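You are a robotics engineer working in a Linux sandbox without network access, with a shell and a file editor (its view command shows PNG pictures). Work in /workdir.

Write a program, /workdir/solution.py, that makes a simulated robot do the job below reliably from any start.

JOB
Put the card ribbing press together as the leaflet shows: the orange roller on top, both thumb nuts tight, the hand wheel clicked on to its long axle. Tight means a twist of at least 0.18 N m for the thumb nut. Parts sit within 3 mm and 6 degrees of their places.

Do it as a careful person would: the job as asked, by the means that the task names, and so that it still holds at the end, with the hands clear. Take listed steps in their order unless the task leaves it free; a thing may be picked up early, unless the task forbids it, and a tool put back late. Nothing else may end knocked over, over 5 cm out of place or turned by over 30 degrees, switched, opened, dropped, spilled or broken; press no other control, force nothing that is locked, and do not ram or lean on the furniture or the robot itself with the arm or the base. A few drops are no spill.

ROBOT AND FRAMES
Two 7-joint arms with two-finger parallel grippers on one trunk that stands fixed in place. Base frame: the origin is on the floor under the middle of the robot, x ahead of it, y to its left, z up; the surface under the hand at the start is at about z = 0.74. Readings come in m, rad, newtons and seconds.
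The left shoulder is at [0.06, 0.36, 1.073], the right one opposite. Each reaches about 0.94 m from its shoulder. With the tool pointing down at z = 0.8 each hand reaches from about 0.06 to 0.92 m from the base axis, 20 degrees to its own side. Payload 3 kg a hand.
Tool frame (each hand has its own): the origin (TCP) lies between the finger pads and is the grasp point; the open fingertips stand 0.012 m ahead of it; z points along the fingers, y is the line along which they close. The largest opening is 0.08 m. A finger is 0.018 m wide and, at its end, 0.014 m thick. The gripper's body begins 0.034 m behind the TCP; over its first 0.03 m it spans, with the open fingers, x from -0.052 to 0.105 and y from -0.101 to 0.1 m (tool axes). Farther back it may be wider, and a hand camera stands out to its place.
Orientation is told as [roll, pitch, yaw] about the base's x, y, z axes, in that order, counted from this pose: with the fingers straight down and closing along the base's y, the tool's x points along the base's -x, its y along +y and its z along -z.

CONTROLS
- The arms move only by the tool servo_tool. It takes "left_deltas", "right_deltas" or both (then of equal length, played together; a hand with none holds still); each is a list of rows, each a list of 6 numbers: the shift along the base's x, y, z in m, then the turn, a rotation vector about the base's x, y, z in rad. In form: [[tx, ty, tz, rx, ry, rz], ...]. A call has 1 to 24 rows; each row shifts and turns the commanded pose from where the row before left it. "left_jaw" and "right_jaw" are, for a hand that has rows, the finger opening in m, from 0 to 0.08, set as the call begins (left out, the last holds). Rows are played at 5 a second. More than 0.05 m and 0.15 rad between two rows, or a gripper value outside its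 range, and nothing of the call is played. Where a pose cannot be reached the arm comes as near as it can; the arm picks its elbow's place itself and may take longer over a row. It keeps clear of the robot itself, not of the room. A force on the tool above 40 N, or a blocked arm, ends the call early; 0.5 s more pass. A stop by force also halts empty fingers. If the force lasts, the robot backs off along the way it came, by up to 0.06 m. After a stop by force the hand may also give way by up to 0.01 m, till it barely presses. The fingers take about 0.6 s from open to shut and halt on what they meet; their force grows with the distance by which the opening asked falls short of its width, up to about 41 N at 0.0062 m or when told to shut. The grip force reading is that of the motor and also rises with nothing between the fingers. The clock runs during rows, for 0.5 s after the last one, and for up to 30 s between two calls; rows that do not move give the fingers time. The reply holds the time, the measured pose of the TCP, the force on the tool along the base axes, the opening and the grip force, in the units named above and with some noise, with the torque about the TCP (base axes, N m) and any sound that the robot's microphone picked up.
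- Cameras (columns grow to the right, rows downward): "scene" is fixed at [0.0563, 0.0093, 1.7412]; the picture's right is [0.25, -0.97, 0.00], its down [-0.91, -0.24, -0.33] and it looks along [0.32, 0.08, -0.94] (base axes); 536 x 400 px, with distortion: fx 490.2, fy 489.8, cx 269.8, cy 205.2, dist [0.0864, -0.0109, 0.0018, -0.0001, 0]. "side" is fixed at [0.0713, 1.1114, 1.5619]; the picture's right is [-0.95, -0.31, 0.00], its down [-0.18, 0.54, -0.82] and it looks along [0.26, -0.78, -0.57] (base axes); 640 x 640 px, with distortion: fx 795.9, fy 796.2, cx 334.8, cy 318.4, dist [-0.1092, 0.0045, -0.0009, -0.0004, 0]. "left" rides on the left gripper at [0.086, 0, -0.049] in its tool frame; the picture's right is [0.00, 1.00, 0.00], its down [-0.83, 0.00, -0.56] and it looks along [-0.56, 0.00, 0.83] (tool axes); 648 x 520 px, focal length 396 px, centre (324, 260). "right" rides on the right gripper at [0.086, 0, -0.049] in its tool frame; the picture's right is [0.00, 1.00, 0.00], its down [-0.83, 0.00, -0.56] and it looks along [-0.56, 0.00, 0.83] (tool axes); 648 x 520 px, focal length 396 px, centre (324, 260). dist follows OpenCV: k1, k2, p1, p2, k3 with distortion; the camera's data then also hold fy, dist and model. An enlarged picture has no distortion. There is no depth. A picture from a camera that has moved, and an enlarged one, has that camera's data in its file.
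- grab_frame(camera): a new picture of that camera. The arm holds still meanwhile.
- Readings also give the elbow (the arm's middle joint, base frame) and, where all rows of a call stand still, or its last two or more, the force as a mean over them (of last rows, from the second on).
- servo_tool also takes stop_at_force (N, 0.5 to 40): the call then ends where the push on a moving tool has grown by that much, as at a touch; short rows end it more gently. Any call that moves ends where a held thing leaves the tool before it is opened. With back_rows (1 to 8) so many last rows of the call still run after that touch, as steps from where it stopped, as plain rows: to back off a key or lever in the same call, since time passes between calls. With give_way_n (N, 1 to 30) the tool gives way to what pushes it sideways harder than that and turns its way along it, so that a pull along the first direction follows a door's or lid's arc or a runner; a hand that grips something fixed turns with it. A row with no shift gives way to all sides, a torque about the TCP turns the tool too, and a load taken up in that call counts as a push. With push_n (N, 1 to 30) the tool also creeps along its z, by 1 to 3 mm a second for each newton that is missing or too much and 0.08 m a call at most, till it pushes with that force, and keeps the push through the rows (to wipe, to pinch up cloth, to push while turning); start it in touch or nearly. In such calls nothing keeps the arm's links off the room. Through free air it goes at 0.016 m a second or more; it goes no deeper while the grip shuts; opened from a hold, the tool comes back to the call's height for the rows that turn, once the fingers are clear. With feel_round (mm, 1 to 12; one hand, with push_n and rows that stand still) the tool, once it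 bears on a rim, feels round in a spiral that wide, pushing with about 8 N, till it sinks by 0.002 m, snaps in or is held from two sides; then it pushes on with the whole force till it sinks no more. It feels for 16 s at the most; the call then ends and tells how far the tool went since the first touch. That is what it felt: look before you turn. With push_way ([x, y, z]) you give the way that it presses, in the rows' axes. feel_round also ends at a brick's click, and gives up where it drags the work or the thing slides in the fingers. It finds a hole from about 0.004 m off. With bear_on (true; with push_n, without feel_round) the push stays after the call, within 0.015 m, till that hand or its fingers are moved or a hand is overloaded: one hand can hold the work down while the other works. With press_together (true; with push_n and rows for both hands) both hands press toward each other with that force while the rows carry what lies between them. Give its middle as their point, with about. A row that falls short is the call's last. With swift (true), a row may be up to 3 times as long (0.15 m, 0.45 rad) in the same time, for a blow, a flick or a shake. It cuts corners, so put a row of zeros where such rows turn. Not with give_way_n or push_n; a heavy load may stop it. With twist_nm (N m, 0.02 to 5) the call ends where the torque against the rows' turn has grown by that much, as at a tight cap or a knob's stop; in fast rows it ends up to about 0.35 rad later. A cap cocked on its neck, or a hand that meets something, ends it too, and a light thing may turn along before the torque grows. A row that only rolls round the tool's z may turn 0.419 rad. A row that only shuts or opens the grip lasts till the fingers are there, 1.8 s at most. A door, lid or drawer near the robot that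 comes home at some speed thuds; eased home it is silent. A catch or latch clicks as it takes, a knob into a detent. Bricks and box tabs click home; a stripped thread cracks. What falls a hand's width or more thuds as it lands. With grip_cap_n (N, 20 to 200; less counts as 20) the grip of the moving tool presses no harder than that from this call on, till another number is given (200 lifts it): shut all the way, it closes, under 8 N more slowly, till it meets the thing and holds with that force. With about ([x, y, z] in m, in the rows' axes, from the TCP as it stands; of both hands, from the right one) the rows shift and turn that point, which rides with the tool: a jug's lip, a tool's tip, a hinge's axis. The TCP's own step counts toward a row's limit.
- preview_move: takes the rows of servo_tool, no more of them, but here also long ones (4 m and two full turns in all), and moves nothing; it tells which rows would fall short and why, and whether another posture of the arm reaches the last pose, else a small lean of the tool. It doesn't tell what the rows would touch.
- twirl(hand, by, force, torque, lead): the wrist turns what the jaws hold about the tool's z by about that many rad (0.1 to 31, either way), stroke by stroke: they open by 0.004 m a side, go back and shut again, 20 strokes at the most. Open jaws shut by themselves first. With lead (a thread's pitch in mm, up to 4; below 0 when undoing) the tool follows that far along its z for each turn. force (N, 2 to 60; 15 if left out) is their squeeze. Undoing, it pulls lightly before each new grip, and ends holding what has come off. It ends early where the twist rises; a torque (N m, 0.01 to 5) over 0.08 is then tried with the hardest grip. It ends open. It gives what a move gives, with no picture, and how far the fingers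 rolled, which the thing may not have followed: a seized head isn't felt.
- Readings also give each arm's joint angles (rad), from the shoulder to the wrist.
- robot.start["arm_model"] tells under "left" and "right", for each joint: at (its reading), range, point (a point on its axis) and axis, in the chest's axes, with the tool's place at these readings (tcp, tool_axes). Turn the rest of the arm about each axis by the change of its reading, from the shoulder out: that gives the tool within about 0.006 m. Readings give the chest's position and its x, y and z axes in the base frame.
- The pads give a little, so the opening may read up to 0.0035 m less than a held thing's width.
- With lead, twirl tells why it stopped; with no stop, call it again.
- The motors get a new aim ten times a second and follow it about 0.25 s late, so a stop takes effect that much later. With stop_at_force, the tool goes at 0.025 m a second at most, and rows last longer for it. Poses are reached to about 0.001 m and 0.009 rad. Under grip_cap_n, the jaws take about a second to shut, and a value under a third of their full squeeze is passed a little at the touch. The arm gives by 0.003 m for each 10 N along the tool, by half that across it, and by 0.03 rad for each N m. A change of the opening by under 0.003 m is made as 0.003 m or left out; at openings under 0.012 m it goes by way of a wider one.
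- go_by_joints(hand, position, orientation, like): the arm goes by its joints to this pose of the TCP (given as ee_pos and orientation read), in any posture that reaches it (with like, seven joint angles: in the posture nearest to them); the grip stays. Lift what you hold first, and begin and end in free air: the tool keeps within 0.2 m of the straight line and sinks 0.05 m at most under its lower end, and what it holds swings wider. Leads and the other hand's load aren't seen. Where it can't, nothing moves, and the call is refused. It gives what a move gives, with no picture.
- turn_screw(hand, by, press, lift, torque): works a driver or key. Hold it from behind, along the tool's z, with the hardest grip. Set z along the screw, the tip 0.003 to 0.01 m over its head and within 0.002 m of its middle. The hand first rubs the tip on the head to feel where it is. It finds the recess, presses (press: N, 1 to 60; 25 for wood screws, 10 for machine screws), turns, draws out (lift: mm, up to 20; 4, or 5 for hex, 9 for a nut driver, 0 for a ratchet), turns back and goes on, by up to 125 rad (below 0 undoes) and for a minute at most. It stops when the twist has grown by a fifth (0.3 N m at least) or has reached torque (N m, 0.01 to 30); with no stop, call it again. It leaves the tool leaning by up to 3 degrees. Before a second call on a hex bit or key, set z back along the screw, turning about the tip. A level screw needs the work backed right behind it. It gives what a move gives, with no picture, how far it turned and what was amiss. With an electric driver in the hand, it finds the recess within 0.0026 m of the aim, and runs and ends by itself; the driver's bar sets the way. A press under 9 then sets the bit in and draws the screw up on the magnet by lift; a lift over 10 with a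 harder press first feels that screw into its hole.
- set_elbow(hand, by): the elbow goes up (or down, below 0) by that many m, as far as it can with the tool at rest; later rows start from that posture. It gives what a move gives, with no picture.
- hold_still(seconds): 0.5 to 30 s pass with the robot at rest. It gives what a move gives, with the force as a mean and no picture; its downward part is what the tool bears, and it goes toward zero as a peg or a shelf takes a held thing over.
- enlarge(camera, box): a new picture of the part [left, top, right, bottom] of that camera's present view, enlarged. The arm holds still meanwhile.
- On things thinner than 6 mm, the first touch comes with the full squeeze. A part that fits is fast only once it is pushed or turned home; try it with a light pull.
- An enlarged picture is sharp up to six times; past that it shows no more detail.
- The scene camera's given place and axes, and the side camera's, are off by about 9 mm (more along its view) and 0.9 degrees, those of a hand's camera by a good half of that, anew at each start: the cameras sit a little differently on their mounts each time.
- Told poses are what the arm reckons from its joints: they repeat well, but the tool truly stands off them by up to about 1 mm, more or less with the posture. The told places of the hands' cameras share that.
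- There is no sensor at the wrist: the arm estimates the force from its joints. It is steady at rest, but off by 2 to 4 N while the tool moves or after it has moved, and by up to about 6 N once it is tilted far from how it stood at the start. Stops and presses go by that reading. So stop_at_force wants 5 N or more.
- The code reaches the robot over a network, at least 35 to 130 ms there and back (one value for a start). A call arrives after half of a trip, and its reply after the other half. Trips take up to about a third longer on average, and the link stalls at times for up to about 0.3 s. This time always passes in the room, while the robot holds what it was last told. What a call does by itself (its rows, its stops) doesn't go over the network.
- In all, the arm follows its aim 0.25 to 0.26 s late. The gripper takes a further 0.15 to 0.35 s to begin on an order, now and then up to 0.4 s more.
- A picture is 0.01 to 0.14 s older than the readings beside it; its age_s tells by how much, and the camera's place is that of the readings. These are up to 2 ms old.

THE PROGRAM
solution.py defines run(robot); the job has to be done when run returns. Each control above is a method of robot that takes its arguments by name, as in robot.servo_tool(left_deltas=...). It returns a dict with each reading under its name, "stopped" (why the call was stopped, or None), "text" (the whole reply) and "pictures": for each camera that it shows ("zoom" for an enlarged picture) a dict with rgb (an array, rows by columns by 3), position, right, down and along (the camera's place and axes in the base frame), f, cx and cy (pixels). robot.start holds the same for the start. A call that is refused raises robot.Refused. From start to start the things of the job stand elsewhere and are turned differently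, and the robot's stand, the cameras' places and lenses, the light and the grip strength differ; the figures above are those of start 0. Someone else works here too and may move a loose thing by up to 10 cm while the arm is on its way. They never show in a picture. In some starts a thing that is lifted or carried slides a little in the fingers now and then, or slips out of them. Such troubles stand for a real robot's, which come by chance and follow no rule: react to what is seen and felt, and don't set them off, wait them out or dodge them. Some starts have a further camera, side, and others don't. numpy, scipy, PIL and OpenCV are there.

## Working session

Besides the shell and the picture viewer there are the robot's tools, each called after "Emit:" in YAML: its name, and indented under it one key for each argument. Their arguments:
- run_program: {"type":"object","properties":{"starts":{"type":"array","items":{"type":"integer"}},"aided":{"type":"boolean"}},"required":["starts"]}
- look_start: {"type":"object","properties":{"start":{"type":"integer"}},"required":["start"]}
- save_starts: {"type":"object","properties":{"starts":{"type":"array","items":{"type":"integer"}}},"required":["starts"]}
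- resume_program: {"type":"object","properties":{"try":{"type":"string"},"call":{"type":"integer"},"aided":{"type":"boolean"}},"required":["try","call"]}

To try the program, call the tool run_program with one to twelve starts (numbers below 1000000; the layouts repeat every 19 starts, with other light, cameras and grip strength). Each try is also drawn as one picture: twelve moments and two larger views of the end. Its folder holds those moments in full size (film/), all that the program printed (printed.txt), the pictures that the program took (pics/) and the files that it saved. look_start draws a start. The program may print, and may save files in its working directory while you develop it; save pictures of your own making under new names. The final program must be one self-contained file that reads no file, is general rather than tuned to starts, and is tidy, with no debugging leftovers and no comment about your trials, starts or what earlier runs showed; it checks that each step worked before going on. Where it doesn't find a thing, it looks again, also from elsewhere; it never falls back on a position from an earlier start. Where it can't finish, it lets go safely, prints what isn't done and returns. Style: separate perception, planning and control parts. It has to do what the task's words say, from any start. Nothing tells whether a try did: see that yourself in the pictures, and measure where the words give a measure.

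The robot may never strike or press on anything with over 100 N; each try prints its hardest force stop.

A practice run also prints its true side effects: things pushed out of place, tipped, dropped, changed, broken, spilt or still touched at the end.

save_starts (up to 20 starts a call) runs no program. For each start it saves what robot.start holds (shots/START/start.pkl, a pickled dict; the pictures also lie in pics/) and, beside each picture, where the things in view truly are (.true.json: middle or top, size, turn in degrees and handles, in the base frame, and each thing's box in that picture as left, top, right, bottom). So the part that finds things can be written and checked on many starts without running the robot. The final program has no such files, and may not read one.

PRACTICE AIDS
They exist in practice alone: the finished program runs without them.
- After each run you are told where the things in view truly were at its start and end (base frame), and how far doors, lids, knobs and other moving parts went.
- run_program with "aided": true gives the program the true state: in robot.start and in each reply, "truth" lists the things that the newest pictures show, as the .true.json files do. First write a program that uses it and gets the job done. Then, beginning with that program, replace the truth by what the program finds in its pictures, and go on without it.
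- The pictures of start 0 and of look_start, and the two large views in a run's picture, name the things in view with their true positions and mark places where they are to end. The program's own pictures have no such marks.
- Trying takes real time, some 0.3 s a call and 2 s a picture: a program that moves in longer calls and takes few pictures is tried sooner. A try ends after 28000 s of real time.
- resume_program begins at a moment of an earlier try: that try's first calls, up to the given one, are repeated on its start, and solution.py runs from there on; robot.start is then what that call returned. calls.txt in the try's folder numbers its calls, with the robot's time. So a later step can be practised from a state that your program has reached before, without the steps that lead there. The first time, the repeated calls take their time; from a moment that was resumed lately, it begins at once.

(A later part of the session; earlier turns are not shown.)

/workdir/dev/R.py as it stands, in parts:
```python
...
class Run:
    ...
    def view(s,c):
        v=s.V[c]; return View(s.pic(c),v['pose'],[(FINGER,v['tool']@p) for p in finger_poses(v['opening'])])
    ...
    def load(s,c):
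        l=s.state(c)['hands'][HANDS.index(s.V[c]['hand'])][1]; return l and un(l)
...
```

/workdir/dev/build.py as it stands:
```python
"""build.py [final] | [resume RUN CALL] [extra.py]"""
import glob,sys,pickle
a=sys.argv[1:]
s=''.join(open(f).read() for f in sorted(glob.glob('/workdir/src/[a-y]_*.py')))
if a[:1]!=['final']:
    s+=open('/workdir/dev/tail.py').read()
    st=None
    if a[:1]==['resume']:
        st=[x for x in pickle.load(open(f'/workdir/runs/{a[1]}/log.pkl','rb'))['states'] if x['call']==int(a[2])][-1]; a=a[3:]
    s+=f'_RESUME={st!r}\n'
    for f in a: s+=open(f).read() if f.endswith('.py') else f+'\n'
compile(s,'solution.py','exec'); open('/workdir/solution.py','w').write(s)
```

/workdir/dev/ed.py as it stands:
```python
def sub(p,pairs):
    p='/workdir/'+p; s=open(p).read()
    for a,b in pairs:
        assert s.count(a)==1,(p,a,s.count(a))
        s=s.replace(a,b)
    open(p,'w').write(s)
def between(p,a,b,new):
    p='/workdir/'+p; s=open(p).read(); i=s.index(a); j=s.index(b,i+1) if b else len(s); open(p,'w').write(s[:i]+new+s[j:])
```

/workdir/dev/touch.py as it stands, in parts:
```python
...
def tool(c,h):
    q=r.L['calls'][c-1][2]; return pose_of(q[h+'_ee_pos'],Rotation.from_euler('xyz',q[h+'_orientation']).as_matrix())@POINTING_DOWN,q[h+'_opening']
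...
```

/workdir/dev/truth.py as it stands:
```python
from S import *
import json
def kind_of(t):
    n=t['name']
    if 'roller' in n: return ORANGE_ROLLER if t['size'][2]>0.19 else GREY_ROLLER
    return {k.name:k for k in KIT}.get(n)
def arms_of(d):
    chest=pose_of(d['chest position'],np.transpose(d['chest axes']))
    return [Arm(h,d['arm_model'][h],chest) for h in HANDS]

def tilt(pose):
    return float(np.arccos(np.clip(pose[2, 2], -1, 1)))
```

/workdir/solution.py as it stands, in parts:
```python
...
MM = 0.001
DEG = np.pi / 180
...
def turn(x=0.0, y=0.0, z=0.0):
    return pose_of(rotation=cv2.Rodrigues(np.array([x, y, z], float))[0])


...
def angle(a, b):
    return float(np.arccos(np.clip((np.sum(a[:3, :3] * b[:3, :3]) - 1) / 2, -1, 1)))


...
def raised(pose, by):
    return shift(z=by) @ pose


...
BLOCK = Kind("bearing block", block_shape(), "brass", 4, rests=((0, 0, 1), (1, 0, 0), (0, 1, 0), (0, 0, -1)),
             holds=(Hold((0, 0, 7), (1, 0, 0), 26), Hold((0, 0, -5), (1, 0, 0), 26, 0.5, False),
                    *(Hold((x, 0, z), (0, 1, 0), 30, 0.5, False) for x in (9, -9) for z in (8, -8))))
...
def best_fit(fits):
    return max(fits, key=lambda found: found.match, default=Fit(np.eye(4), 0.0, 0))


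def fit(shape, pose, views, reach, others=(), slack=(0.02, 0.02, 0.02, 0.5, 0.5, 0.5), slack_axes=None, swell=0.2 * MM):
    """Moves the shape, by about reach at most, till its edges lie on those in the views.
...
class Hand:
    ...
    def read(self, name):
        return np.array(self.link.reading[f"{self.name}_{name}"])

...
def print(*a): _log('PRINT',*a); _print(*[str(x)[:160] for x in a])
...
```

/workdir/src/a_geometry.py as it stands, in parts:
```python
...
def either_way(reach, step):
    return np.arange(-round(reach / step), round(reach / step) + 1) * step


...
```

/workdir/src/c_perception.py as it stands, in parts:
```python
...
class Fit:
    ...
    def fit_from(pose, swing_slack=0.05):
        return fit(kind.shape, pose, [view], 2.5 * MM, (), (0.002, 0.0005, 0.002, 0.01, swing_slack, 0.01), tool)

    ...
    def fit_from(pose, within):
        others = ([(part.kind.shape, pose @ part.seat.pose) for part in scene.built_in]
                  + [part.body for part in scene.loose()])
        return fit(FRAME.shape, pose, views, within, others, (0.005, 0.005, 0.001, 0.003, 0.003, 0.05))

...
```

View /workdir/view/ends.png

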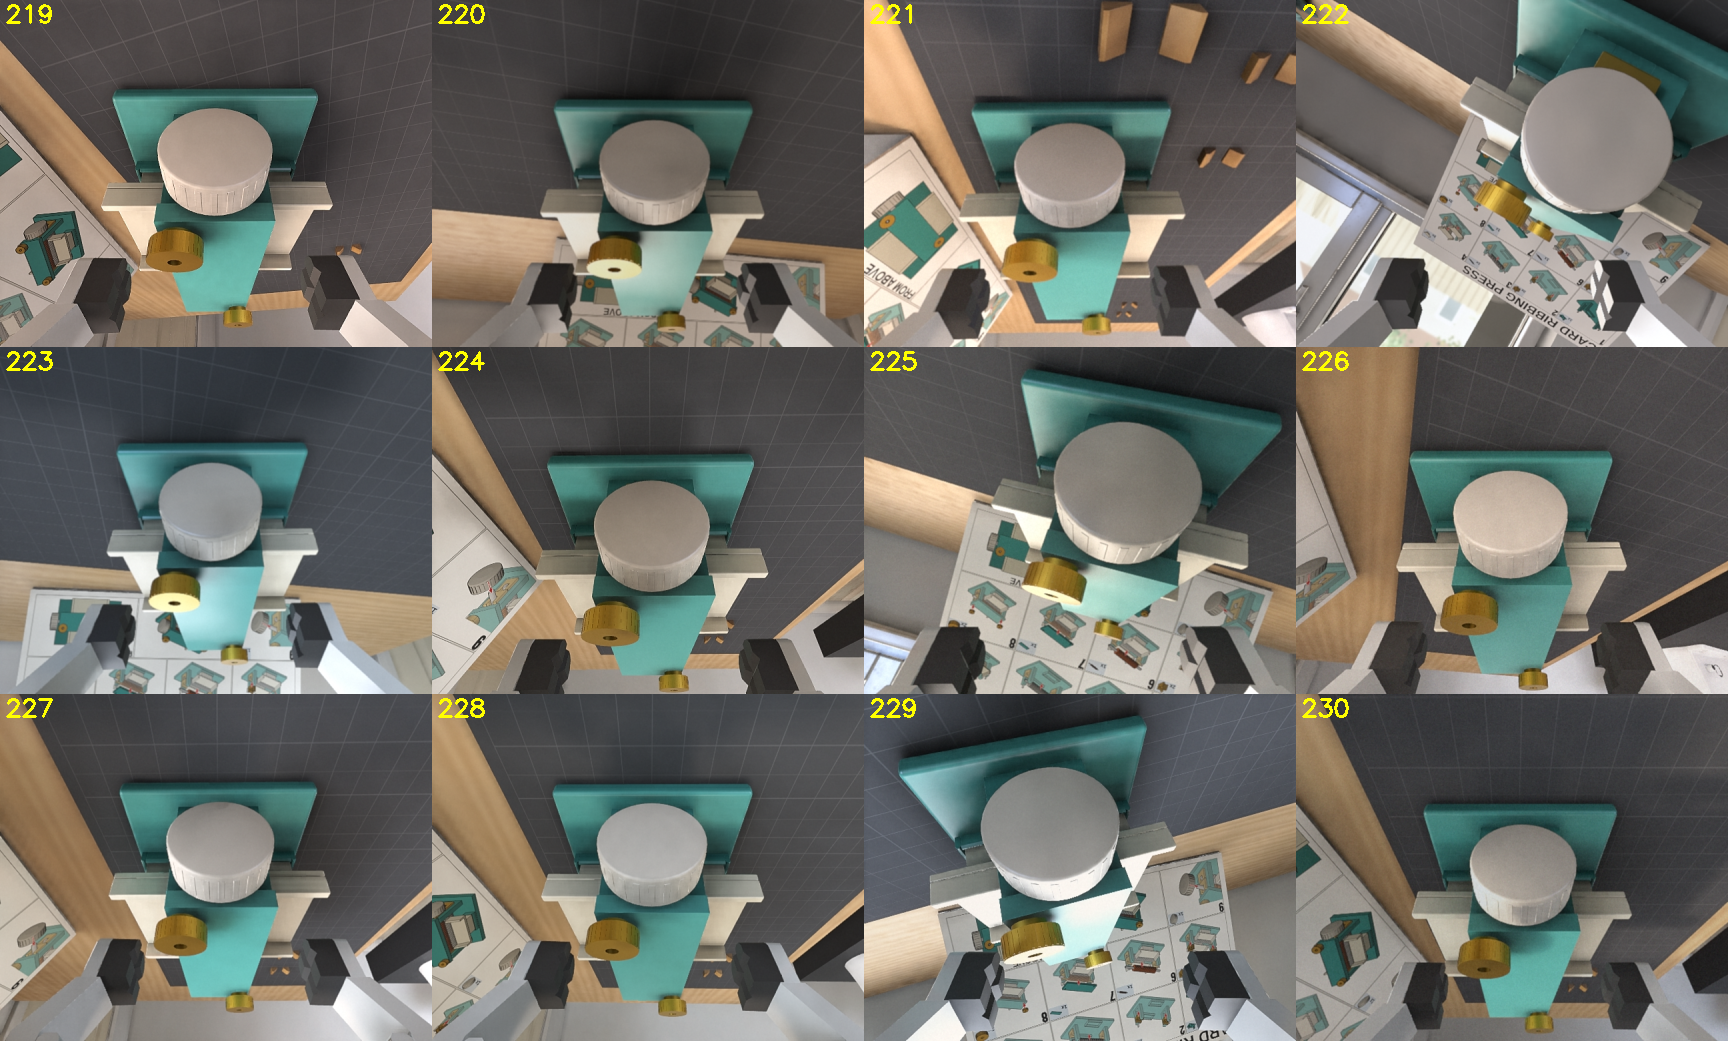

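```bash
cd /workdir; ls runs/052_start225/pics | grep png | sed -n 1,140p | tr '\n' ' ' | cut -c1-1500; python dev/build.py 'def _EXPERIMENT(robot):
    f=Fitter(robot); f.persist(f.first_look,f.free_hands); f.persist(f.survey,f.free_hands); f.scene.note_cradles()
    for _ in range(7): f.persist(f.fit_next_part,f.look_again)'
```

```text
000_left.png 000_right.png 000_scene.png 000_side.png 006_left.png 007_zoom.png 008_zoom.png 009_right.png 010_zoom.png 011_zoom.png 015_left.png 016_right.png 017_zoom.png 018_zoom.png 019_zoom.png 021_zoom.png 022_zoom.png 023_zoom.png 025_zoom.png 026_zoom.png 027_zoom.png 029_zoom.png 030_zoom.png 031_zoom.png 032_zoom.png 033_zoom.png 034_zoom.png 036_zoom.png 037_zoom.png 041_right.png 044_zoom.png 049_right.png 051_right.png 054_right.png 059_right.png 061_right.png 066_right.png 069_right.png 074_right.png 076_right.png 083_right.png 091_left.png 092_right.png 093_zoom.png 094_zoom.png 095_zoom.png 097_zoom.png 098_zoom.png 099_zoom.png 100_zoom.png 101_zoom.png 103_zoom.png 104_zoom.png 105_zoom.png 106_zoom.png 107_zoom.png 108_zoom.png 109_zoom.png 111_zoom.png 112_zoom.png 113_zoom.png 117_right.png 119_zoom.png 123_right.png 126_right.png 128_right.png 133_right.png 135_right.png 140_right.png 142_right.png 147_right.png 149_right.png 155_right.png 162_left.png 163_right.png 164_zoom.png 165_zoom.png 166_zoom.png 167_zoom.png 168_zoom.png 169_zoom.png 170_zoom.png 171_zoom.png 173_zoom.png 174_zoom.png 175_zoom.png 176_zoom.png 177_zoom.png 178_zoom.png 179_zoom.png 180_zoom.png 181_zoom.png 182_zoom.png 186_right.png 188_zoom.png 192_right.png 195_right.png 197_right.png 201_right.png 203_right.png 208_right.png 210_right.png 214_right.png 216_right.png 222_right.png 229_left.png 230_right.png 231_zoom.png 232_zoom.png 233_zoom.png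 234_zoom.png 235_zoom.png 236_
```

Emit:
run_program:
  starts: [225]
  aided: true

```text
start 225: the program ran to its end; ended at 294 s after 168 calls; force stops 0; side effects: none; picture: runs/053_start225/film.png
truly, at the start (base frame, m): press frame middle [0.593, 0.072, 0.802], turned 8.0 degrees; bearing block middle [0.71, 0.429, 0.759], turned 94.0 degrees; bearing block middle [0.52, 0.426, 0.763], turned 1.0 degrees; bearing block middle [0.538, 0.246, 0.763], turned -168.0 degrees; bearing block middle [0.632, 0.254, 0.763], turned 11.0 degrees; ribbed roller middle [0.47, 0.37, 0.765], turned 1.0 degrees; ribbed roller middle [0.47, -0.179, 0.765], turned 5.0 degrees; feed platform middle [0.585, 0.569, 0.761], turned 9.0 degrees; feed platform middle [0.601, -0.141, 0.777], turned 87.0 degrees; top plate middle [0.435, 0.1, 0.756], turned -90.0 degrees; thumb nut middle [0.357, -0.057, 0.755], turned 131.0 degrees; thumb nut middle [0.396, -0.201, 0.755], turned 113.0 degrees; hand wheel middle [0.555, -0.23, 0.776], turned -92.0 degrees; folded teal t-shirt middle [0.696, -0.482, 0.771], turned -89.0 degrees; black project board middle [0.525, 0.1, 0.751], turned -90.0 degrees; folded teal t-shirt middle [0.699, -0.478, 0.75], turned -91.0 degrees
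truly, at the end (base frame, m): press frame middle [0.593, 0.072, 0.802], turned 8.0 degrees; bearing block middle [0.667, 0.083, 0.817], turned 9.0 degrees; bearing block middle [0.519, 0.061, 0.817], turned 9.0 degrees; bearing block middle [0.518, 0.061, 0.787], turned -172.0 degrees; bearing block middle [0.667, 0.083, 0.787], turned 9.0 degrees; ribbed roller middle [0.593, 0.072, 0.792], turned 99.0 degrees; ribbed roller middle [0.47, -0.179, 0.765], turned 8.0 degrees; feed platform middle [0.599, 0.026, 0.791], turned 8.0 degrees; feed platform middle [0.586, 0.118, 0.791], turned -172.0 degrees; top plate middle [0.435, 0.1, 0.756], turned -90.0 degrees; thumb nut middle [0.357, -0.057, 0.755], turned 131.0 degrees; thumb nut middle [0.396, -0.201, 0.755], turned 113.0 degrees; hand wheel middle [0.555, -0.23, 0.776], turned -110.0 degrees; ribbing press leaflet middle [0.827, 0.117, 0.873], turned -89.0 degrees; black project board middle [0.525, 0.1, 0.751], turned -90.0 degrees
```

```bash
cd /workdir; cp dev/solution_final_052.py solution.py; grep -E "plan_|lower_in|PRINT" runs/053_start225/dev.txt | cut -c1-140
```

```text
[32 16s] plan_transfer bearing block 1.2 right hold [0 0 7] gc 0.0 tilt 1 0 slide 26  
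[46 68s] feel lower_in short 14.8 F [-3.5  2.1 -5.1] 
[52 78s] feel lower_in short 14.7 F [-4.2  2.5 -4.1] 
[58 88s] feel lower_in short 2.4 F [-3.3  2.5  1.8] 
[61 92s] plan_transfer bearing block 1.4 left hold [0 0 7] gc 0.0 tilt 1 0 slide 30  
[76 122s] feel lower_in short 0.9 F [ 1.9  1.3 -1.2] 
[79 126s] plan_transfer grey roller 0.8 left hold [  0   0 -10] gc 0.2 tilt 18 15 slide 0  
[93 156s] feel lower_in short 0.9 F [ 0.4 -0.5 -1.6] 
[96 160s] plan_transfer feed platform 0.3 right hold [54 -8 26] gc 0.3 tilt 0 0 slide 0  
[112 196s] feel lower_in short 1.2 F [-2.9  1.8 -1.4] 
[115 200s] plan_transfer feed platform 2.2 left hold [54  8 26] gc 0.3 tilt 12 60 slide 0  
[131 235s] feel lower_in short 1.0 F [0.5 0.1 1. ] 
[134 238s] plan_transfer bearing block 0.7 left hold [0 0 7] gc 0.0 tilt 15 15 slide 0  
[148 262s] feel lower_in short 1.2 F [-0.3  1.5 -1. ] 
[151 265s] plan_transfer bearing block 1.2 left hold [0 0 7] gc 0.0 tilt 11 30 slide 4  
[165 291s] feel lower_in short 0.5 F [ 1.4 -0.9 -0.4] 
```

```bash
cd /workdir; sed -n 1,200p runs/053_start225/dev.txt | grep -vE "identify" | awk -F'[][ ]' '$2<=76' | cut -c1-150; sed -n 558,600p src/c_perception.py; grep -n "def fit_mount" -A32 src/c_perception.py
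```

```text
[7 7s] fit_mount 0.77 
[10 7s] fit_mount 0.72 
[10 7s] find_board 0.91 [0.52 0.1  0.75] 
[32 16s] plan_transfer bearing block 1.2 right hold [0 0 7] gc 0.0 tilt 1 0 slide 26  
[35 48s] find_again block m=0.77 n=316 d=0.8/1.3 err [-0.2  0.   0.1] t1/0 
[37 50s] fit block m=0.79 n=600 d=0.5/0.6 err [ 0.  -0.2  0.4] t0/0 
[38 53s] feel reach_for short 0.4 F [-3.8  2.5 -0.2] 
[39 54s] set_jaw right 25.9 45.6N 
[41 56s] find_in_hand block m=0.76 n=194 d=0.5/0.1 err [-0.4  0.1  0.5] t1/0 
[43 60s] find_in_hand block m=0.84 n=194 d=0.6/2.1 err [ 0.3 -0.   1.7] t2/1 
[43 60s] find_frame frame m=0.67 n=811 d=1.3/0.2 err [-0.3 -0.8  1. ] t0/0 
[45 64s] find_in_hand block m=0.78 n=194 d=0.1/0.1 err [-0.5  0.2  1.2] t0/3 
[45 64s] find_frame frame m=0.63 n=1464 d=0.1/0.1 err [-0.3 -0.7  1. ] t0/0 
[46 68s]   stopped: stopped in row 9 (right hand): the force on the tool changed by as much as was asked; the commanded pose now lies on the row's lin
[46 68s] feel lower_in short 14.8 F [-3.5  2.1 -5.1] 
[49 71s] find_in_hand block m=0.80 n=194 d=0.2/0.0 err [0.  0.2 1.6] t0/2 
[49 71s] find_frame frame m=0.66 n=810 d=0.5/0.1 err [-0.1 -0.3  1. ] t0/0 
[51 74s] find_in_hand block m=0.79 n=194 d=0.1/0.0 err [-0.6 -0.2  0.4] t0/3 
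[51 74s] find_frame frame m=0.66 n=1469 d=0.1/0.0 err [-0.1 -0.3  0.9] t0/0 
[52 78s]   stopped: stopped in row 10 (right hand): the force on the tool changed by as much as was asked; the commanded pose now lies on the row's li
[52 78s] feel lower_in short 14.7 F [-4.2  2.5 -4.1] 
[55 81s] find_in_hand block m=0.80 n=194 d=0.0/0.0 err [-0.3 -0.4  1.3] t0/3 
[55 81s] find_frame frame m=0.69 n=817 d=0.2/0.1 err [-0.2 -0.5  0.9] t0/0 
[57 84s] find_in_hand block m=0.78 n=194 d=0.2/0.0 err [-0.4  0.3  1. ] t0/2 
[57 84s] find_frame frame m=0.66 n=1481 d=0.1/0.0 err [-0.2 -0.4  0.8] t0/0 
[58 88s] feel lower_in short 2.4 F [-3.3  2.5  1.8] 
[61 92s] find_frame frame m=0.66 n=746 d=0.1/0.0 err [-0.2 -0.4  0.8] t0/0 
[61 92s] find_in_seat block m=0.69 n=118 d=0.6/0.2 err [ 0.  -0.3  0.3] t0/0 
[61 92s] plan_transfer bearing block 1.4 left hold [0 0 7] gc 0.0 tilt 1 0 slide 30  
[65 104s] find_again block m=0.79 n=316 d=1.6/1.1 err [ 0.2 -0.6 -0.1] t0/0 
[67 106s] fit block m=0.81 n=604 d=0.4/0.4 err [ 0.3 -0.2  0.2] t0/0 
[68 108s] feel reach_for short 1.3 F [ 0.9  1.5 -1. ] 
[69 109s] set_jaw left 25.9 45.0N 
[71 111s] find_in_hand block m=0.85 n=262 d=0.6/0.1 err [0.  0.1 0.7] t0/0 
[73 116s] find_in_hand block m=0.82 n=262 d=0.0/0.1 err [ 0.6 -0.8  0.9] t0/0 
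[73 116s] find_frame frame m=0.68 n=797 d=0.4/0.1 err [ 0.  -0.4  1.1] t0/0 
[75 118s] find_in_hand block m=0.83 n=262 d=0.0/0.0 err [0.5 0.  0.9] t0/0 
[75 118s] find_frame frame m=0.66 n=1500 d=0.2/0.1 err [ 0.2 -0.3  1.1] t0/0 
[76 122s] feel lower_in short 0.9 F [ 1.9  1.3 -1.2] 
def find_in_hand(load, view, tool):
    """Finds a held part, which may have sagged or swung between the pads, or been pushed back."""
    kind, before = load.kind, tool @ load.pose
    shown = ~view.silhouette(view.blockers, 4)

    def fit_from(pose, swing_slack=0.05):
        return fit(kind.shape, pose, [view], 2.5 * MM, (), (0.002, 0.0005, 0.002, 0.01, swing_slack, 0.01), tool)

    def merit(found):
        """Stray edges inside the outline speak against a fit, save on ribbed or domed parts. So does a long slide."""
        clean = (0 if kind.round
                 else explained(kind, found.pose, view, view.silhouette([(kind.shape, found.pose)]) & shown))
        slid = found.pose @ inverse(load.pose)
        return (found.match + 0.5 * clean - 0.35 * angle(slid, tool) - 3 * distance(slid, tool)
                - (found.edges < 0.6 * unmoved.edges))

    unmoved = fit_from(before)
    if kind is WHEEL and unmoved.match > 0.65 and distance(unmoved.pose, before) < 1.5 * MM:
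        return unmoved  # it faces the camera, so a swing shows too faintly to be believed without a slide
    if kind is BLOCK:  # a slight error in the camera's place looks like a swing, so a plain sag is tried first
        sagged = max((fit_from(raised(before, -sag * MM), 0.003) for sag in (0, 2, 4)), key=merit)
        if sagged.match > 0.75:
            return sagged
    best = max([unmoved] + [fit_from(raised(tool @ turn(y=swung * DEG) @ load.pose, -sag * MM))
                            for swung in either_way(7, 3.5) for sag in (0, 3) if unmoved.match < 0.95], key=merit)
    for reach, step in ((12 * MM, 2 * MM), (7 * MM, MM)):
        if best.match < 0.88:
            slides = nudges(either_way(reach, step), 0, either_way(reach, step),
                            0, either_way(44 * reach, 22 * step), 0)
            guesses = shortlist(kind.shape, best.pose, tool @ slides @ inverse(tool) @ best.pose, step, view)
            other = max((fit_from(fit_from(guess).pose) for guess in guesses), key=merit, default=best)
            if merit(other) > merit(best) + 0.03:
                best = other
    return best


def find_frame(scene, views, reach):
    """Finds the frame, with all that is built in, within reach of where it was last seen."""
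    def fit_from(pose, within):
        others = ([(part.kind.shape, pose @ part.seat.pose) for part in scene.built_in]
                  + [part.body for part in scene.loose()])
        return fit(FRAME.shape, pose, views, within, others, (0.005, 0.005, 0.001, 0.003, 0.003, 0.05))

303:def fit_mount(wide, close_ups, opening):
304-    """The camera's pose in the tool's axes, from pictures of the empty fingers."""
305-    fingers = Kind("fingers", Shape([apply(pose, solid.corners) for pose in finger_poses(opening)
306-                                     for solid in FINGER.solids], spacing=0.8 * MM), spacing=0.02)
307-    fingers.shape.keep_edges(fingers.shape.points[:, 2] > -6 * MM)
308-    view = View(wide, NOMINAL_MOUNT)
309-    maps = np.pad(edge_maps(cv2.resize(view.image, None, fx=0.5, fy=0.5, interpolation=cv2.INTER_AREA)),
310-                  ((0, 0), (80, 80), (80, 80)), constant_values=0.3)
311-    maps[DIRECTIONS:] *= 2
312-    origin = view.project(np.zeros(3))
313-    places = np.round(origin / 2).astype(int) + 80 + np.argwhere(np.ones((91, 91))) - 45
314-    guesses = []
315-    for depth, roll in itertools.product(np.arange(-24, 25, 1.5) * MM, (-0.02, 0, 0.02)):
316-        view.pose = shift(*(depth * unit(NOMINAL_MOUNT[:3, 3]))) @ NOMINAL_MOUNT @ turn(z=roll)
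317-        pixels, bins = template(fingers, np.eye(4), view)
318-        here = view.project(np.zeros(3))
319-        score, place = sweep(maps, (pixels - here) / 2, bins, places)
320-        moved = ((place - 79.5) * 2 - 0.5 - here) / view.scale_at(np.zeros(3))
321-        guesses.append((score, view.pose @ shift(*-moved)))
322-    fits = []
323-    for _, mount in sorted(guesses, key=lambda guess: -guess[0])[:4]:
324-        views = [View(picture, mount) for picture in [wide] + close_ups]
325-        found = fit(fingers.shape, np.eye(4), views, 2 * MM, slack=(0.01,) * 3 + (0.008,) * 3, swell=0.01 * MM)
326-        found = fit(fingers.shape, found.pose, views, 0.5 * MM, slack=(0.01,) * 3 + (0.008,) * 3, swell=0.01 * MM)
327-        fits.append(Fit(inverse(found.pose) @ mount, found.match, found.edges))
328-    return best_fit(fits)
329-
330-
331-# ---------- Colours, the board and the leaflet
332-
333-def with_glare(mask, pale):
334-    """The mask with the pale patches that it largely borders on: faces that glare has bleached."""
335-    pale, reach = np.uint8(pale & ~mask), np.ones((7, 7), np.uint8)
```

```bash
cd /workdir/dev; python o.py 053_start225 39 42 45 48 51 57
```

```text
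[ WARN:0@0.008] global loadsave.cpp:275 findDecoder imread_('/workdir/runs/053_start225/o039.jpg'): can't open/read file: check file path/integrity
Traceback (most recent call last):
  File "/workdir/dev/o.py", line 18, in <module>
    ims[-1]=cv2.resize(ims[-1],(648,520)); cv2.putText(ims[-1],a,(5,20),0,0.7,(0,255,255),2)
            ~~~~~~~~~~^^^^^^^^^^^^^^^^^^^
cv2.error: OpenCV(4.12.0) /io/opencv/modules/imgproc/src/resize.cpp:4208: error: (-215:Assertion failed) !ssize.empty() in function 'resize'
```

View /workdir/view/m.png

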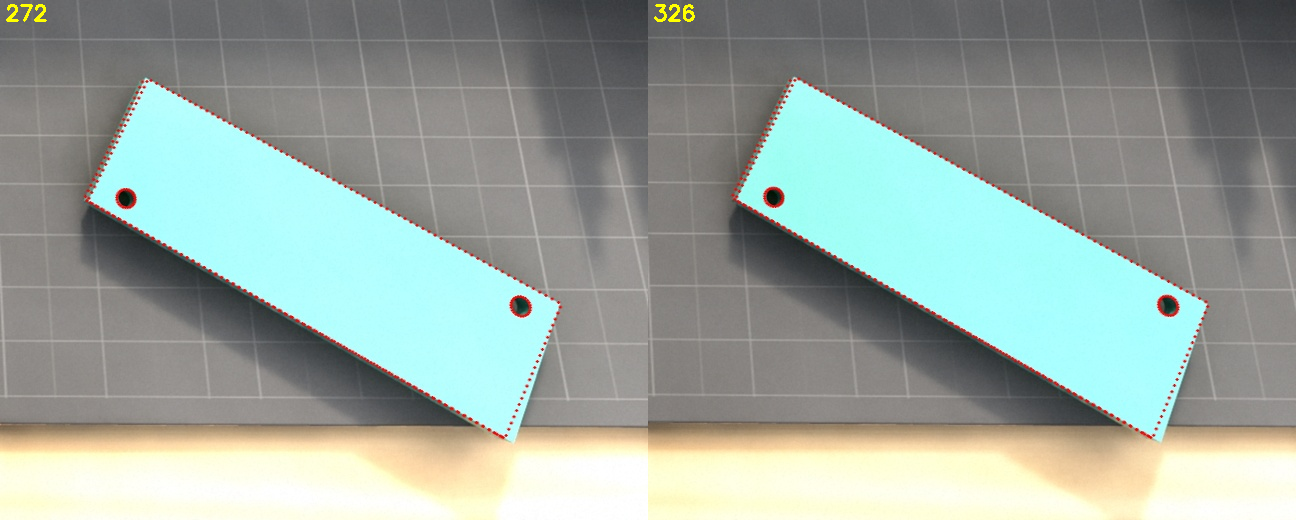

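```bash
cd /workdir; python dev/build.py; cd dev; cat > t_bias.py <<'E'
from R import *
import re
for d in sorted(glob.glob('/workdir/runs/053*'))+sorted(glob.glob('/workdir/runs/051*')):
    r=Run(os.path.basename(d)); out=[]
    for m in re.finditer(r'\[(\d+) \d+s\] find_in_hand block m=(\S+) n=\d+ d=(\S+)',open(d+'/dev.txt').read()):
        c=int(m[1]); load=r.load(c)
        if load is None: continue
        v=r.view(c); tool=r.V[c]['tool']; before=tool@load.pose
        ff=lambda pose,s: fit(BLOCK.shape,pose,[v],2.5*MM,(),(0.002,0.0005,0.002,0.01,s,0.01),tool)
        sag=best_fit(ff(raised(before,-s*MM),0.003) for s in (0,2,4))
        free=best_fit(ff(raised(tool@turn(y=w*DEG)@load.pose,-s*MM),0.05) for w in (-7,-3.5,0,3.5,7) for s in (0,3))
        out.append(f"{r.V[c]['hand'][0]}{sag.match:.2f}/{free.match:.2f}/{angle(sag.pose,free.pose)/DEG:.1f}")
    print(d[-3:],' '.join(out),flush=True)
E
python t_bias.py; cp solution_final_052.py ../solution.py
```

```text
225 r0.75/0.84/2.6 r0.84/0.84/0.1 r0.78/0.78/0.1 r0.80/0.80/1.0 r0.78/0.80/1.1 r0.80/0.82/1.5 r0.78/0.78/1.3 l0.85/0.86/0.1 l0.81/0.82/0.1 l0.83/0.84/0.1 l0.84/0.84/0.0 l0.82/0.83/0.1 l0.81/0.82/0.1 l0.91/0.88/0.9 l0.87/0.86/1.9 l0.85/0.83/0.5
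207 l0.84/0.85/0.6 l0.78/0.76/0.5 l0.78/0.77/1.7 l0.85/0.86/0.1 l0.77/0.77/0.0 l0.86/0.87/0.2 r0.93/0.94/0.5 r0.91/0.92/0.6 r0.81/0.82/0.0 r0.88/0.88/0.5 r0.84/0.84/0.5 l0.86/0.86/0.1 l0.91/0.92/0.0 l0.87/0.88/0.6 l0.93/0.93/0.3 r0.89/0.89/0.1 r0.88/0.87/0.0 r0.85/0.86/0.1
208 r0.82/0.82/0.0 r0.84/0.86/0.5 r0.86/0.87/0.1 l0.85/0.85/1.2 l0.79/0.80/0.7 l0.82/0.82/0.0 l0.85/0.87/0.6 l0.76/0.76/0.0 l0.80/0.81/1.2 r0.76/0.77/0.1 r0.84/0.85/0.0 l0.80/0.81/0.3 l0.85/0.87/0.5 l0.82/0.83/0.6
209 l0.86/0.87/0.1 l0.90/0.90/0.0 l0.85/0.85/0.1 l0.88/0.87/0.6 l0.85/0.86/0.4 l0.83/0.83/0.6 r0.85/0.87/0.3 r0.87/0.86/0.5 r0.89/0.86/0.3 r0.86/0.88/0.6 r0.86/0.86/0.2 r0.83/0.83/0.2
210 r0.89/0.91/2.7 r0.80/0.82/1.1 r0.85/0.85/1.0 l0.84/0.85/0.2 l0.85/0.85/0.2 l0.80/0.80/0.3 r0.86/0.85/0.6 r0.81/0.82/0.2 r0.81/0.81/0.0 l0.84/0.84/0.0 l0.82/0.82/0.5 l0.82/0.82/0.1
211 l0.84/0.84/0.3 l0.88/0.89/0.2 l0.84/0.85/0.2 l0.88/0.89/0.1 l0.85/0.85/0.1 l0.84/0.84/0.1 l0.78/0.79/0.1 l0.80/0.83/0.0 l0.83/0.83/0.2 l0.85/0.85/0.1 l0.82/0.83/1.9 l0.85/0.85/0.6
212 r0.82/0.82/0.0 r0.89/0.88/0.3 r0.89/0.88/0.3 l0.81/0.81/0.1 l0.82/0.83/0.2 l0.81/0.82/0.3 r0.87/0.87/0.4 r0.88/0.88/0.5 r0.87/0.88/0.6 l0.81/0.82/0.2 l0.79/0.84/0.6 l0.81/0.85/0.9
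213 r0.81/0.87/1.2 r0.83/0.83/0.6 r0.83/0.83/0.7 l0.88/0.88/0.3 l0.88/0.89/0.3 l0.90/0.89/0.1 l0.86/0.87/0.1 l0.88/0.90/0.2 l0.89/0.89/0.1 l0.83/0.82/0.4 l0.88/0.89/0.4 l0.90/0.89/0.3
214 r0.86/0.86/0.9 r0.79/0.78/0.9 r0.79/0.80/1.1 r0.79/0.79/1.1 r0.78/0.79/1.1 r0.76/0.78/1.1 l0.85/0.85/0.1 l0.85/0.84/0.1 l0.83/0.83/0.0 r0.84/0.84/0.0 r0.78/0.80/0.3 l0.80/0.78/0.2 l0.86/0.86/0.2 r0.86/0.87/0.8 r0.78/0.80/0.8 r0.79/0.82/0.7
215 r0.82/0.93/3.3 r0.80/0.89/1.7 r0.82/0.89/2.5 r0.77/0.87/2.6 r0.76/0.86/2.6 r0.78/0.85/2.8 l0.92/0.86/0.4 l0.87/0.87/0.7 l0.90/0.87/0.5 l0.84/0.84/0.0 l0.80/0.81/0.1 l0.82/0.79/0.5 l0.86/0.86/1.0 r0.80/0.80/1.2 r0.88/0.91/1.9 r0.85/0.90/2.3 r0.90/0.92/1.0 r0.84/0.88/0.7
216 r0.87/0.87/0.2 r0.86/0.87/0.2 r0.83/0.85/0.2 r0.80/0.87/1.6 r0.85/0.87/1.3 r0.81/0.81/1.3 l0.77/0.89/1.6 l0.85/0.87/0.7 l0.82/0.87/2.1 l0.81/0.85/1.9 l0.84/0.86/2.2 l0.82/0.84/2.1
217 l0.85/0.85/0.2 l0.79/0.80/0.3 l0.79/0.79/0.0 r0.82/0.82/0.3 r0.85/0.85/0.3 r0.88/0.89/0.6 l0.79/0.79/0.0 l0.81/0.81/0.1 l0.83/0.83/0.0 r0.87/0.86/0.6 r0.87/0.87/0.3 r0.87/0.88/0.4
218 r0.89/0.89/0.4 r0.87/0.88/0.4 r0.86/0.88/0.5 l0.79/0.78/0.3 l0.78/0.80/0.6 l0.79/0.87/0.9 l0.80/0.87/0.6 l0.82/0.83/0.3 l0.77/0.78/0.9 r0.88/0.88/0.2 r0.86/0.86/0.1 r0.87/0.88/0.1
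```

```bash
cd /workdir; cat > dev/e1.py <<'E'
import sys; sys.path.insert(0,'/workdir/dev')
from ed import sub
sub('src/c_perception.py',[('''    if kind is BLOCK:  # a slight error in the camera's place looks like a swing, so a plain sag is tried first
        sagged = max((fit_from(raised(before, -sag * MM), 0.003) for sag in (0, 2, 4)), key=merit)
        if sagged.match > 0.75:
            return sagged
    best = max([unmoved] + [fit_from(raised(tool @ turn(y=swung * DEG) @ load.pose, -sag * MM))
                            for swung in either_way(7, 3.5) for sag in (0, 3) if unmoved.match < 0.95], key=merit)
''','''    best = max([unmoved] + [fit_from(raised(tool @ turn(y=swung * DEG) @ load.pose, -sag * MM))
                            for swung in either_way(7, 3.5) for sag in (0, 3) if unmoved.match < 0.95], key=merit)
    if kind is BLOCK:  # a slight error in the camera's place looks like a slight swing, so a plain sag is preferred
        sagged = max((fit_from(raised(before, -sag * MM), 0.003) for sag in (0, 2, 4)), key=merit)
        slight = angle(best.pose, sagged.pose) < 4 * DEG and best.match > 0.72
        if sagged.match > (0.6 if slight else 0.75):
            return sagged
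''')])
E
python dev/e1.py; python dev/build.py 'def _EXPERIMENT(robot):
    f=Fitter(robot); f.persist(f.first_look,f.free_hands); f.persist(f.survey,f.free_hands); f.scene.note_cradles()
    for _ in range(7): f.persist(f.fit_next_part,f.look_again)'
```

```text
(no output)
```

Emit:
run_program:
  starts: [225,169,215,221]
  aided: true

```text
start 225: the program ran to its end; ended at 343 s after 191 calls; force stops 0; side effects: none; picture: runs/054_start225/film.png
truly, at the start (base frame, m): press frame middle [0.593, 0.072, 0.802], turned 8.0 degrees; bearing block middle [0.71, 0.429, 0.759], turned 94.0 degrees; bearing block middle [0.52, 0.426, 0.763], turned 1.0 degrees; bearing block middle [0.538, 0.246, 0.763], turned -168.0 degrees; bearing block middle [0.632, 0.254, 0.763], turned 11.0 degrees; ribbed roller middle [0.47, 0.37, 0.765], turned 1.0 degrees; ribbed roller middle [0.47, -0.179, 0.765], turned 5.0 degrees; feed platform middle [0.585, 0.569, 0.761], turned 9.0 degrees; feed platform middle [0.601, -0.141, 0.777], turned 87.0 degrees; top plate middle [0.435, 0.1, 0.756], turned -90.0 degrees; thumb nut middle [0.357, -0.057, 0.755], turned 131.0 degrees; thumb nut middle [0.396, -0.201, 0.755], turned 113.0 degrees; hand wheel middle [0.555, -0.23, 0.776], turned -92.0 degrees; folded teal t-shirt middle [0.696, -0.482, 0.771], turned -89.0 degrees; black project board middle [0.525, 0.1, 0.751], turned -90.0 degrees; folded teal t-shirt middle [0.699, -0.478, 0.75], turned -91.0 degrees
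truly, at the end (base frame, m): press frame middle [0.593, 0.072, 0.802], turned 8.0 degrees; bearing block middle [0.519, 0.061, 0.817], turned 8.0 degrees; bearing block middle [0.667, 0.083, 0.817], turned -172.0 degrees; bearing block middle [0.518, 0.061, 0.787], turned -171.0 degrees; bearing block middle [0.668, 0.082, 0.787], turned 8.0 degrees; ribbed roller middle [0.593, 0.072, 0.792], turned 98.0 degrees; ribbed roller middle [0.47, -0.179, 0.765], turned 8.0 degrees; feed platform middle [0.599, 0.026, 0.791], turned 8.0 degrees; feed platform middle [0.586, 0.118, 0.791], turned -172.0 degrees; top plate middle [0.435, 0.1, 0.756], turned -90.0 degrees; thumb nut middle [0.357, -0.057, 0.755], turned 131.0 degrees; thumb nut middle [0.396, -0.201, 0.755], turned 113.0 degrees; hand wheel middle [0.555, -0.23, 0.776], turned -107.0 degrees; ribbing press leaflet middle [0.827, 0.117, 0.873], turned -89.0 degrees; black project board middle [0.525, 0.1, 0.751], turned -90.0 degrees
Setback: the feed platform is not where it was

start 169: the program ran to its end; ended at 460 s after 244 calls; force stops 0; side effects: none; picture: runs/054_start169/film.png
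truly, at the start (base frame, m): press frame middle [0.547, 0.057, 0.802], turned -70.0 degrees; bearing block middle [0.465, 0.409, 0.763], turned 84.0 degrees; bearing block middle [0.29, 0.22, 0.759], turned 137.0 degrees; bearing block middle [0.676, 0.288, 0.753], turned 162.0 degrees; bearing block middle [0.656, 0.402, 0.76], turned -69.0 degrees; ribbed roller middle [0.42, 0.32, 0.765], turned -1.0 degrees; ribbed roller middle [0.42, -0.229, 0.765], turned 3.0 degrees; feed platform middle [0.571, 0.479, 0.777], turned -73.0 degrees; feed platform middle [0.616, -0.218, 0.777], turned -179.0 degrees; top plate middle [0.377, 0.071, 0.756], turned 83.0 degrees; thumb nut middle [0.586, 0.267, 0.755], turned 125.0 degrees; thumb nut middle [0.353, -0.22, 0.755], turned -2.0 degrees; hand wheel middle [0.505, -0.28, 0.776], turned -92.0 degrees; black project board middle [0.475, 0.05, 0.751], turned -90.0 degrees; ribbing press leaflet middle [0.809, 0.005, 0.873], turned -84.0 degrees; folded teal t-shirt middle [0.645, -0.532, 0.771], turned -89.0 degrees
truly, at the end (base frame, m): press frame middle [0.547, 0.057, 0.802], turned -70.0 degrees; bearing block middle [0.522, 0.127, 0.787], turned 110.0 degrees; bearing block middle [0.573, -0.013, 0.817], turned -70.0 degrees; bearing block middle [0.522, 0.128, 0.817], turned -70.0 degrees; bearing block middle [0.573, -0.013, 0.787], turned -70.0 degrees; ribbed roller middle [0.548, 0.057, 0.792], turned 20.0 degrees; ribbed roller middle [0.42, -0.229, 0.765], turned 5.0 degrees; feed platform middle [0.591, 0.073, 0.791], turned -70.0 degrees; feed platform middle [0.503, 0.041, 0.791], turned -70.0 degrees; top plate middle [0.377, 0.071, 0.756], turned 83.0 degrees; thumb nut middle [0.586, 0.267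, 0.755], turned 125.0 degrees; thumb nut middle [0.353, -0.22, 0.755], turned -2.0 degrees; hand wheel middle [0.505, -0.28, 0.776], turned -106.0 degrees; black project board middle [0.475, 0.05, 0.751], turned -90.0 degrees; ribbing press leaflet middle [0.809, 0.005, 0.873], turned -84.0 degrees
Setback: the feed platform is not where it was

start 215: the program ran to its end; ended at 337 s after 186 calls; force stops 0; side effects: none; picture: runs/054_start215/film.png
truly, at the start (base frame, m): press frame middle [0.642, 0.052, 0.802], turned -110.0 degrees; bearing block middle [0.455, 0.229, 0.763], turned 115.0 degrees; bearing block middle [0.459, 0.424, 0.763], turned 31.0 degrees; bearing block middle [0.448, 0.115, 0.763], turned -70.0 degrees; bearing block middle [0.642, 0.564, 0.753], turned 42.0 degrees; ribbed roller middle [0.513, 0.375, 0.765], turned 1.0 degrees; ribbed roller middle [0.506, -0.174, 0.765], turned 7.0 degrees; feed platform middle [0.703, 0.443, 0.777], turned -56.0 degrees; feed platform middle [0.426, -0.226, 0.777], turned -86.0 degrees; top plate middle [0.425, -0.037, 0.756], turned 105.0 degrees; thumb nut middle [0.592, 0.398, 0.755], turned -53.0 degrees; thumb nut middle [0.663, -0.229, 0.755], turned -97.0 degrees; hand wheel middle [0.59, -0.226, 0.776], turned -92.0 degrees; black project board middle [0.564, 0.104, 0.751], turned -91.0 degrees; ribbing press leaflet middle [0.895, 0.067, 0.873], turned -93.0 degrees
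truly, at the end (base frame, m): press frame middle [0.642, 0.052, 0.802], turned -110.0 degrees; bearing block middle [0.615, -0.018, 0.787], turned 69.0 degrees; bearing block middle [0.668, 0.122, 0.817], turned 69.0 degrees; bearing block middle [0.668, 0.122, 0.787], turned -111.0 degrees; bearing block middle [0.616, -0.019, 0.817], turned 69.0 degrees; ribbed roller middle [0.641, 0.051, 0.792], turned -21.0 degrees; ribbed roller middle [0.506, -0.174, 0.765], turned 12.0 degrees; feed platform middle [0.685, 0.035, 0.791], turned -111.0 degrees; feed platform middle [0.598, 0.068, 0.791], turned -110.0 degrees; top plate middle [0.425, -0.037, 0.756], turned 105.0 degrees; thumb nut middle [0.592, 0.398, 0.755], turned -53.0 degrees; thumb nut middle [0.663, -0.229, 0.755], turned -97.0 degrees; hand wheel middle [0.59, -0.226, 0.776], turned -107.0 degrees; black project board middle [0.564, 0.104, 0.751], turned -91.0 degrees; ribbing press leaflet middle [0.895, 0.067, 0.873], turned -93.0 degrees

start 221: the program ran to its end; ended at 387 s after 209 calls; force stops 0; side effects: none; picture: runs/054_start221/film.png
truly, at the start (base frame, m): press frame middle [0.595, -0.219, 0.802], turned -89.0 degrees; bearing block middle [0.343, 0.102, 0.759], turned 88.0 degrees; bearing block middle [0.594, 0.192, 0.763], turned 70.0 degrees; bearing block middle [0.52, 0.335, 0.763], turned 27.0 degrees; bearing block middle [0.673, 0.305, 0.763], turned -124.0 degrees; ribbed roller middle [0.473, 0.24, 0.765], turned 4.0 degrees; ribbed roller middle [0.47, -0.309, 0.765], turned 9.0 degrees; feed platform middle [0.602, 0.122, 0.777], turned -9.0 degrees; feed platform middle [0.745, -0.38, 0.761], turned 111.0 degrees; top plate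 middle [0.42, -0.015, 0.756], turned 60.0 degrees; thumb nut middle [0.382, 0.148, 0.755], turned -15.0 degrees; thumb nut middle [0.379, -0.228, 0.755], turned 27.0 degrees; hand wheel middle [0.554, -0.361, 0.776], turned -92.0 degrees; black project board middle [0.526, -0.031, 0.751], turned -90.0 degrees; ribbing press leaflet middle [0.818, -0.063, 0.873], turned -89.0 degrees
truly, at the end (base frame, m): press frame middle [0.595, -0.219, 0.802], turned -89.0 degrees; bearing block middle [0.598, -0.294, 0.787], turned -89.0 degrees; bearing block middle [0.593, -0.144, 0.817], turned 91.0 degrees; bearing block middle [0.597, -0.294, 0.817], turned -89.0 degrees; bearing block middle [0.594, -0.144, 0.787], turned -89.0 degrees; ribbed roller middle [0.596, -0.219, 0.792], turned -179.0 degrees; ribbed roller middle [0.47, -0.309, 0.765], turned 15.0 degrees; feed platform middle [0.642, -0.218, 0.791], turned -88.0 degrees; feed platform middle [0.548, -0.221, 0.791], turned 91.0 degrees; top plate middle [0.42, -0.015, 0.756], turned 60.0 degrees; thumb nut middle [0.382, 0.148, 0.755], turned -15.0 degrees; thumb nut middle [0.379, -0.228, 0.755], turned 27.0 degrees; hand wheel middle [0.554, -0.361, 0.776], turned -107.0 degrees; black project board middle [0.526, -0.031, 0.751], turned -90.0 degrees; ribbing press leaflet middle [0.818, -0.063, 0.873], turned -89.0 degrees; folded teal t-shirt middle [0.696, -0.632, 0.771], turned -89.0 degrees
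Setback: the bearing block is not where it was
```

```bash
cd /workdir; cp dev/solution_final_052.py solution.py; for s in 225 169 215 221; do echo $s; grep -E "find_in_hand block|lower_in|PRINT" runs/054_start$s/dev.txt | sed -E 's/ n=[0-9]+//; s/find_in_hand block//; s/ F \[.*//; s/^\[([0-9]+) [0-9]+s\]/\1/; s/feel lower_in//' | tr '\n' ';' | cut -c1-1500; echo; done
```

```text
225
41  m=0.74 d=0.7/0.1 err [ 0.2 -0.7  0.6] t1/0 ;43  m=0.73 d=0.1/0.1 err [-0.3 -0.1  0.9] t0/1 ;45  m=0.77 d=0.1/0.0 err [-0.5 -0.1  0.2] t0/1 ;46  short 0.6;59  m=0.90 d=1.2/0.2 err [0.3 0.1 0.3] t0/0 ;61  m=0.81 d=0.1/0.1 err [ 0.3 -0.8  1. ] t0/0 ;63  m=0.84 d=0.0/0.0 err [-0.2 -0.8  0.1] t0/0 ;64  short 0.7;81  short 1.2;99 PRINT Setback: the feed platform is not where it was;133  short 0.4;153  short 0.5;164  m=0.89 d=0.3/0.1 err [0.1 0.1 0.9] t18/19 ;167  m=0.89 d=0.2/0.0 err [ 0.5 -0.5  0.7] t0/1 ;169  m=0.84 d=0.1/0.0 err [0.1 0.1 0.5] t0/1 ;170  short 1.2;181  m=0.78 d=0.7/0.2 err [-0.2 -0.3  1.1] t0/0 ;185  m=0.82 d=0.6/0.1 err [ 0.3 -0.6  1.1] t0/1 ;187  m=0.85 d=0.0/0.1 err [ 0.2 -0.7  0.8] t0/1 ;188  short 1.0;

169
43  m=0.84 d=0.5/0.1 err [-0.5 -0.4  0.1] t0/0 ;45  m=0.84 d=0.2/0.0 err [-0.7 -0.8 -0.1] t0/0 ;47  m=0.85 d=0.1/0.1 err [-0.5 -0.5  0.1] t1/0 ;48  short 0.5;59  m=0.91 d=0.4/0.1 err [-0.4 -0.9  0.3] t20/20 ;62  m=0.86 d=0.5/0.1 err [-1.4 -0.2 -0.1] t0/0 ;64  m=0.86 d=0.0/0.0 err [-1.2 -1.1  0. ] t0/0 ;65  short 0.9;84  short 0.7;103  short 1.2;118 PRINT Setback: the feed platform is not where it was;158  short 0.7;171  m=0.94 d=0.8/0.4 err [-0.2  0.1 -0. ] t24/24 ;174  m=0.89 d=0.5/0.1 err [-0.7  0.1 -0.4] t0/0 ;185  m=0.82 d=0.4/0.2 err [-0.5  0.1  0.6] t1/0 ;188  m=0.90 d=0.1/0.1 err [-0.6 -0.6  0.1] t0/1 ;190  m=0.87 d=0.0/0.1 err [-0.4 -0.3  0.4] t0/0 ;191  short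 1.0;203  m=0.89 d=0.7/6.2 err [ 0.5 -1.5  0. ] t91/90 ;206  m=0.88 d=0.1/0.1 err [ 0.  -0.3  0.3] t90/89 ;218  m=0.88 d=0.8/0.1 err [-0.  -0.9  0.2] t89/90 ;222  m=0.76 d=1.4/0.0 err [-0.9 -0.7  0.1] t0/3 ;235  m=0.86 d=0.8/0.2 err [0.3 0.3 0.1] t1/0 ;238  m=0.88 d=0.2/0.1 err [ 0.3 -0.7 -0.2] t0/0 ;240  m=0.88 d=0.1/0.1 err [-0.4 -0.3  0.4] t0/1 ;241  short 0.7;

215
44  m=0.81 d=0.5/0.1 err [-0.3  0.6  0.7] t0/0 ;46  m=0.82 d=0.3/0.1 err [ 0.2 -0.   0.2] t0/0 ;48  m=0.79 d=0.1/0.1 err [-0.2  0.6  0.2] t0/0 ;49  short 0.6;60  m=0.78 d=0.3/0.1 err [-0.4  0.3  0.2] t0/0 ;62  m=0.75 d=0.2/0.2 err [-0.6  0.9  0.1] t1/1 ;64  m=0.75 d=0.1/0.0 err [-0.3 -0.   0.9] t0/0 ;65  short 0.7;84  short 0.4;101  short 0.7;118  short 0.6;129  m=0.85 d=0.4/0.0 err [ 0.2 -0.7  0.1] t0/0 ;132  m=0.86 d=0.0/0.1 err [0.4 0.  0.4] t0/0 ;134  m=0.87 d=0.1/0.0 err [ 0.4 -0.4  1.1] t0/0 ;135  short 0.5;146  m=0.85 d=0.3/5.9 err [0.2 1.2 0.4] t91/90 ;148  m=0.82 d=0.3/0.2 err [0.7 0.1 0.8] t90/89 ;160  m=0.82 d=0.3/0.1 err [-0.3 -0.4  0.3] t89/90 ;164  m=0.90 d=0.2/0.1 err [ 0.1 -0.8 -0.5] t0/1 ;177  m=0.70 d=0.6/0.0 err [-0.8  0.1  0.1] t0/0 ;180  m=0.80 d=0.3/0.1 err [-0.3  0.3  0.6] t0/0 ;182  m=0.78 d=0.0/0.0 err [-0.2  0.2  0.5] t0/0 ;183  short 0.9;

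221
44 PRINT Setback: the bearing block is not where it was;77  m=0.83 d=0.6/0.2 err [-0.3 -0.7  0.6] t0/0 ;80  m=0.92 d=0.2/0.1 err [ 0.2 -0.9  0.8] t0/0 ;82  m=0.84 d=0.1/0.1 err [-0.7 -0.8  0.8] t0/0 ;83  short 0.7;98  m=0.75 d=0.0/0.1 err [ 0.4 -0.2  0.4] t20/21 ;102  m=0.82 d=6.8/0.7 err [ 1.4 -0.3 -0. ] t1/2 ;104  m=0.75 d=1.4/0.1 err [0.4 0.  0.2] t0/1 ;105  short 0.2;122  short 1.1;139  short 0.3;173  short 0.5;184  m=0.83 d=0.8/0.1 err [-0.2 -1.   0.8] t0/0 ;186  m=0.91 d=0.0/0.2 err [ 0.1 -1.   0.7] t0/0 ;188  m=0.83 d=0.1/0.1 err [0.1 0.1 0.9] t0/0 ;189  short 0.8;200  m=0.81 d=0.3/0.1 err [ 0.3 -0.6  1.2] t0/0 ;203  m=0.92 d=0.2/0.1 err [-0.4 -0.5  0.3] t0/0 ;205  m=0.89 d=0.1/0.0 err [-0.7 -1.   0.5] t0/0 ;206  short 0.4;
```

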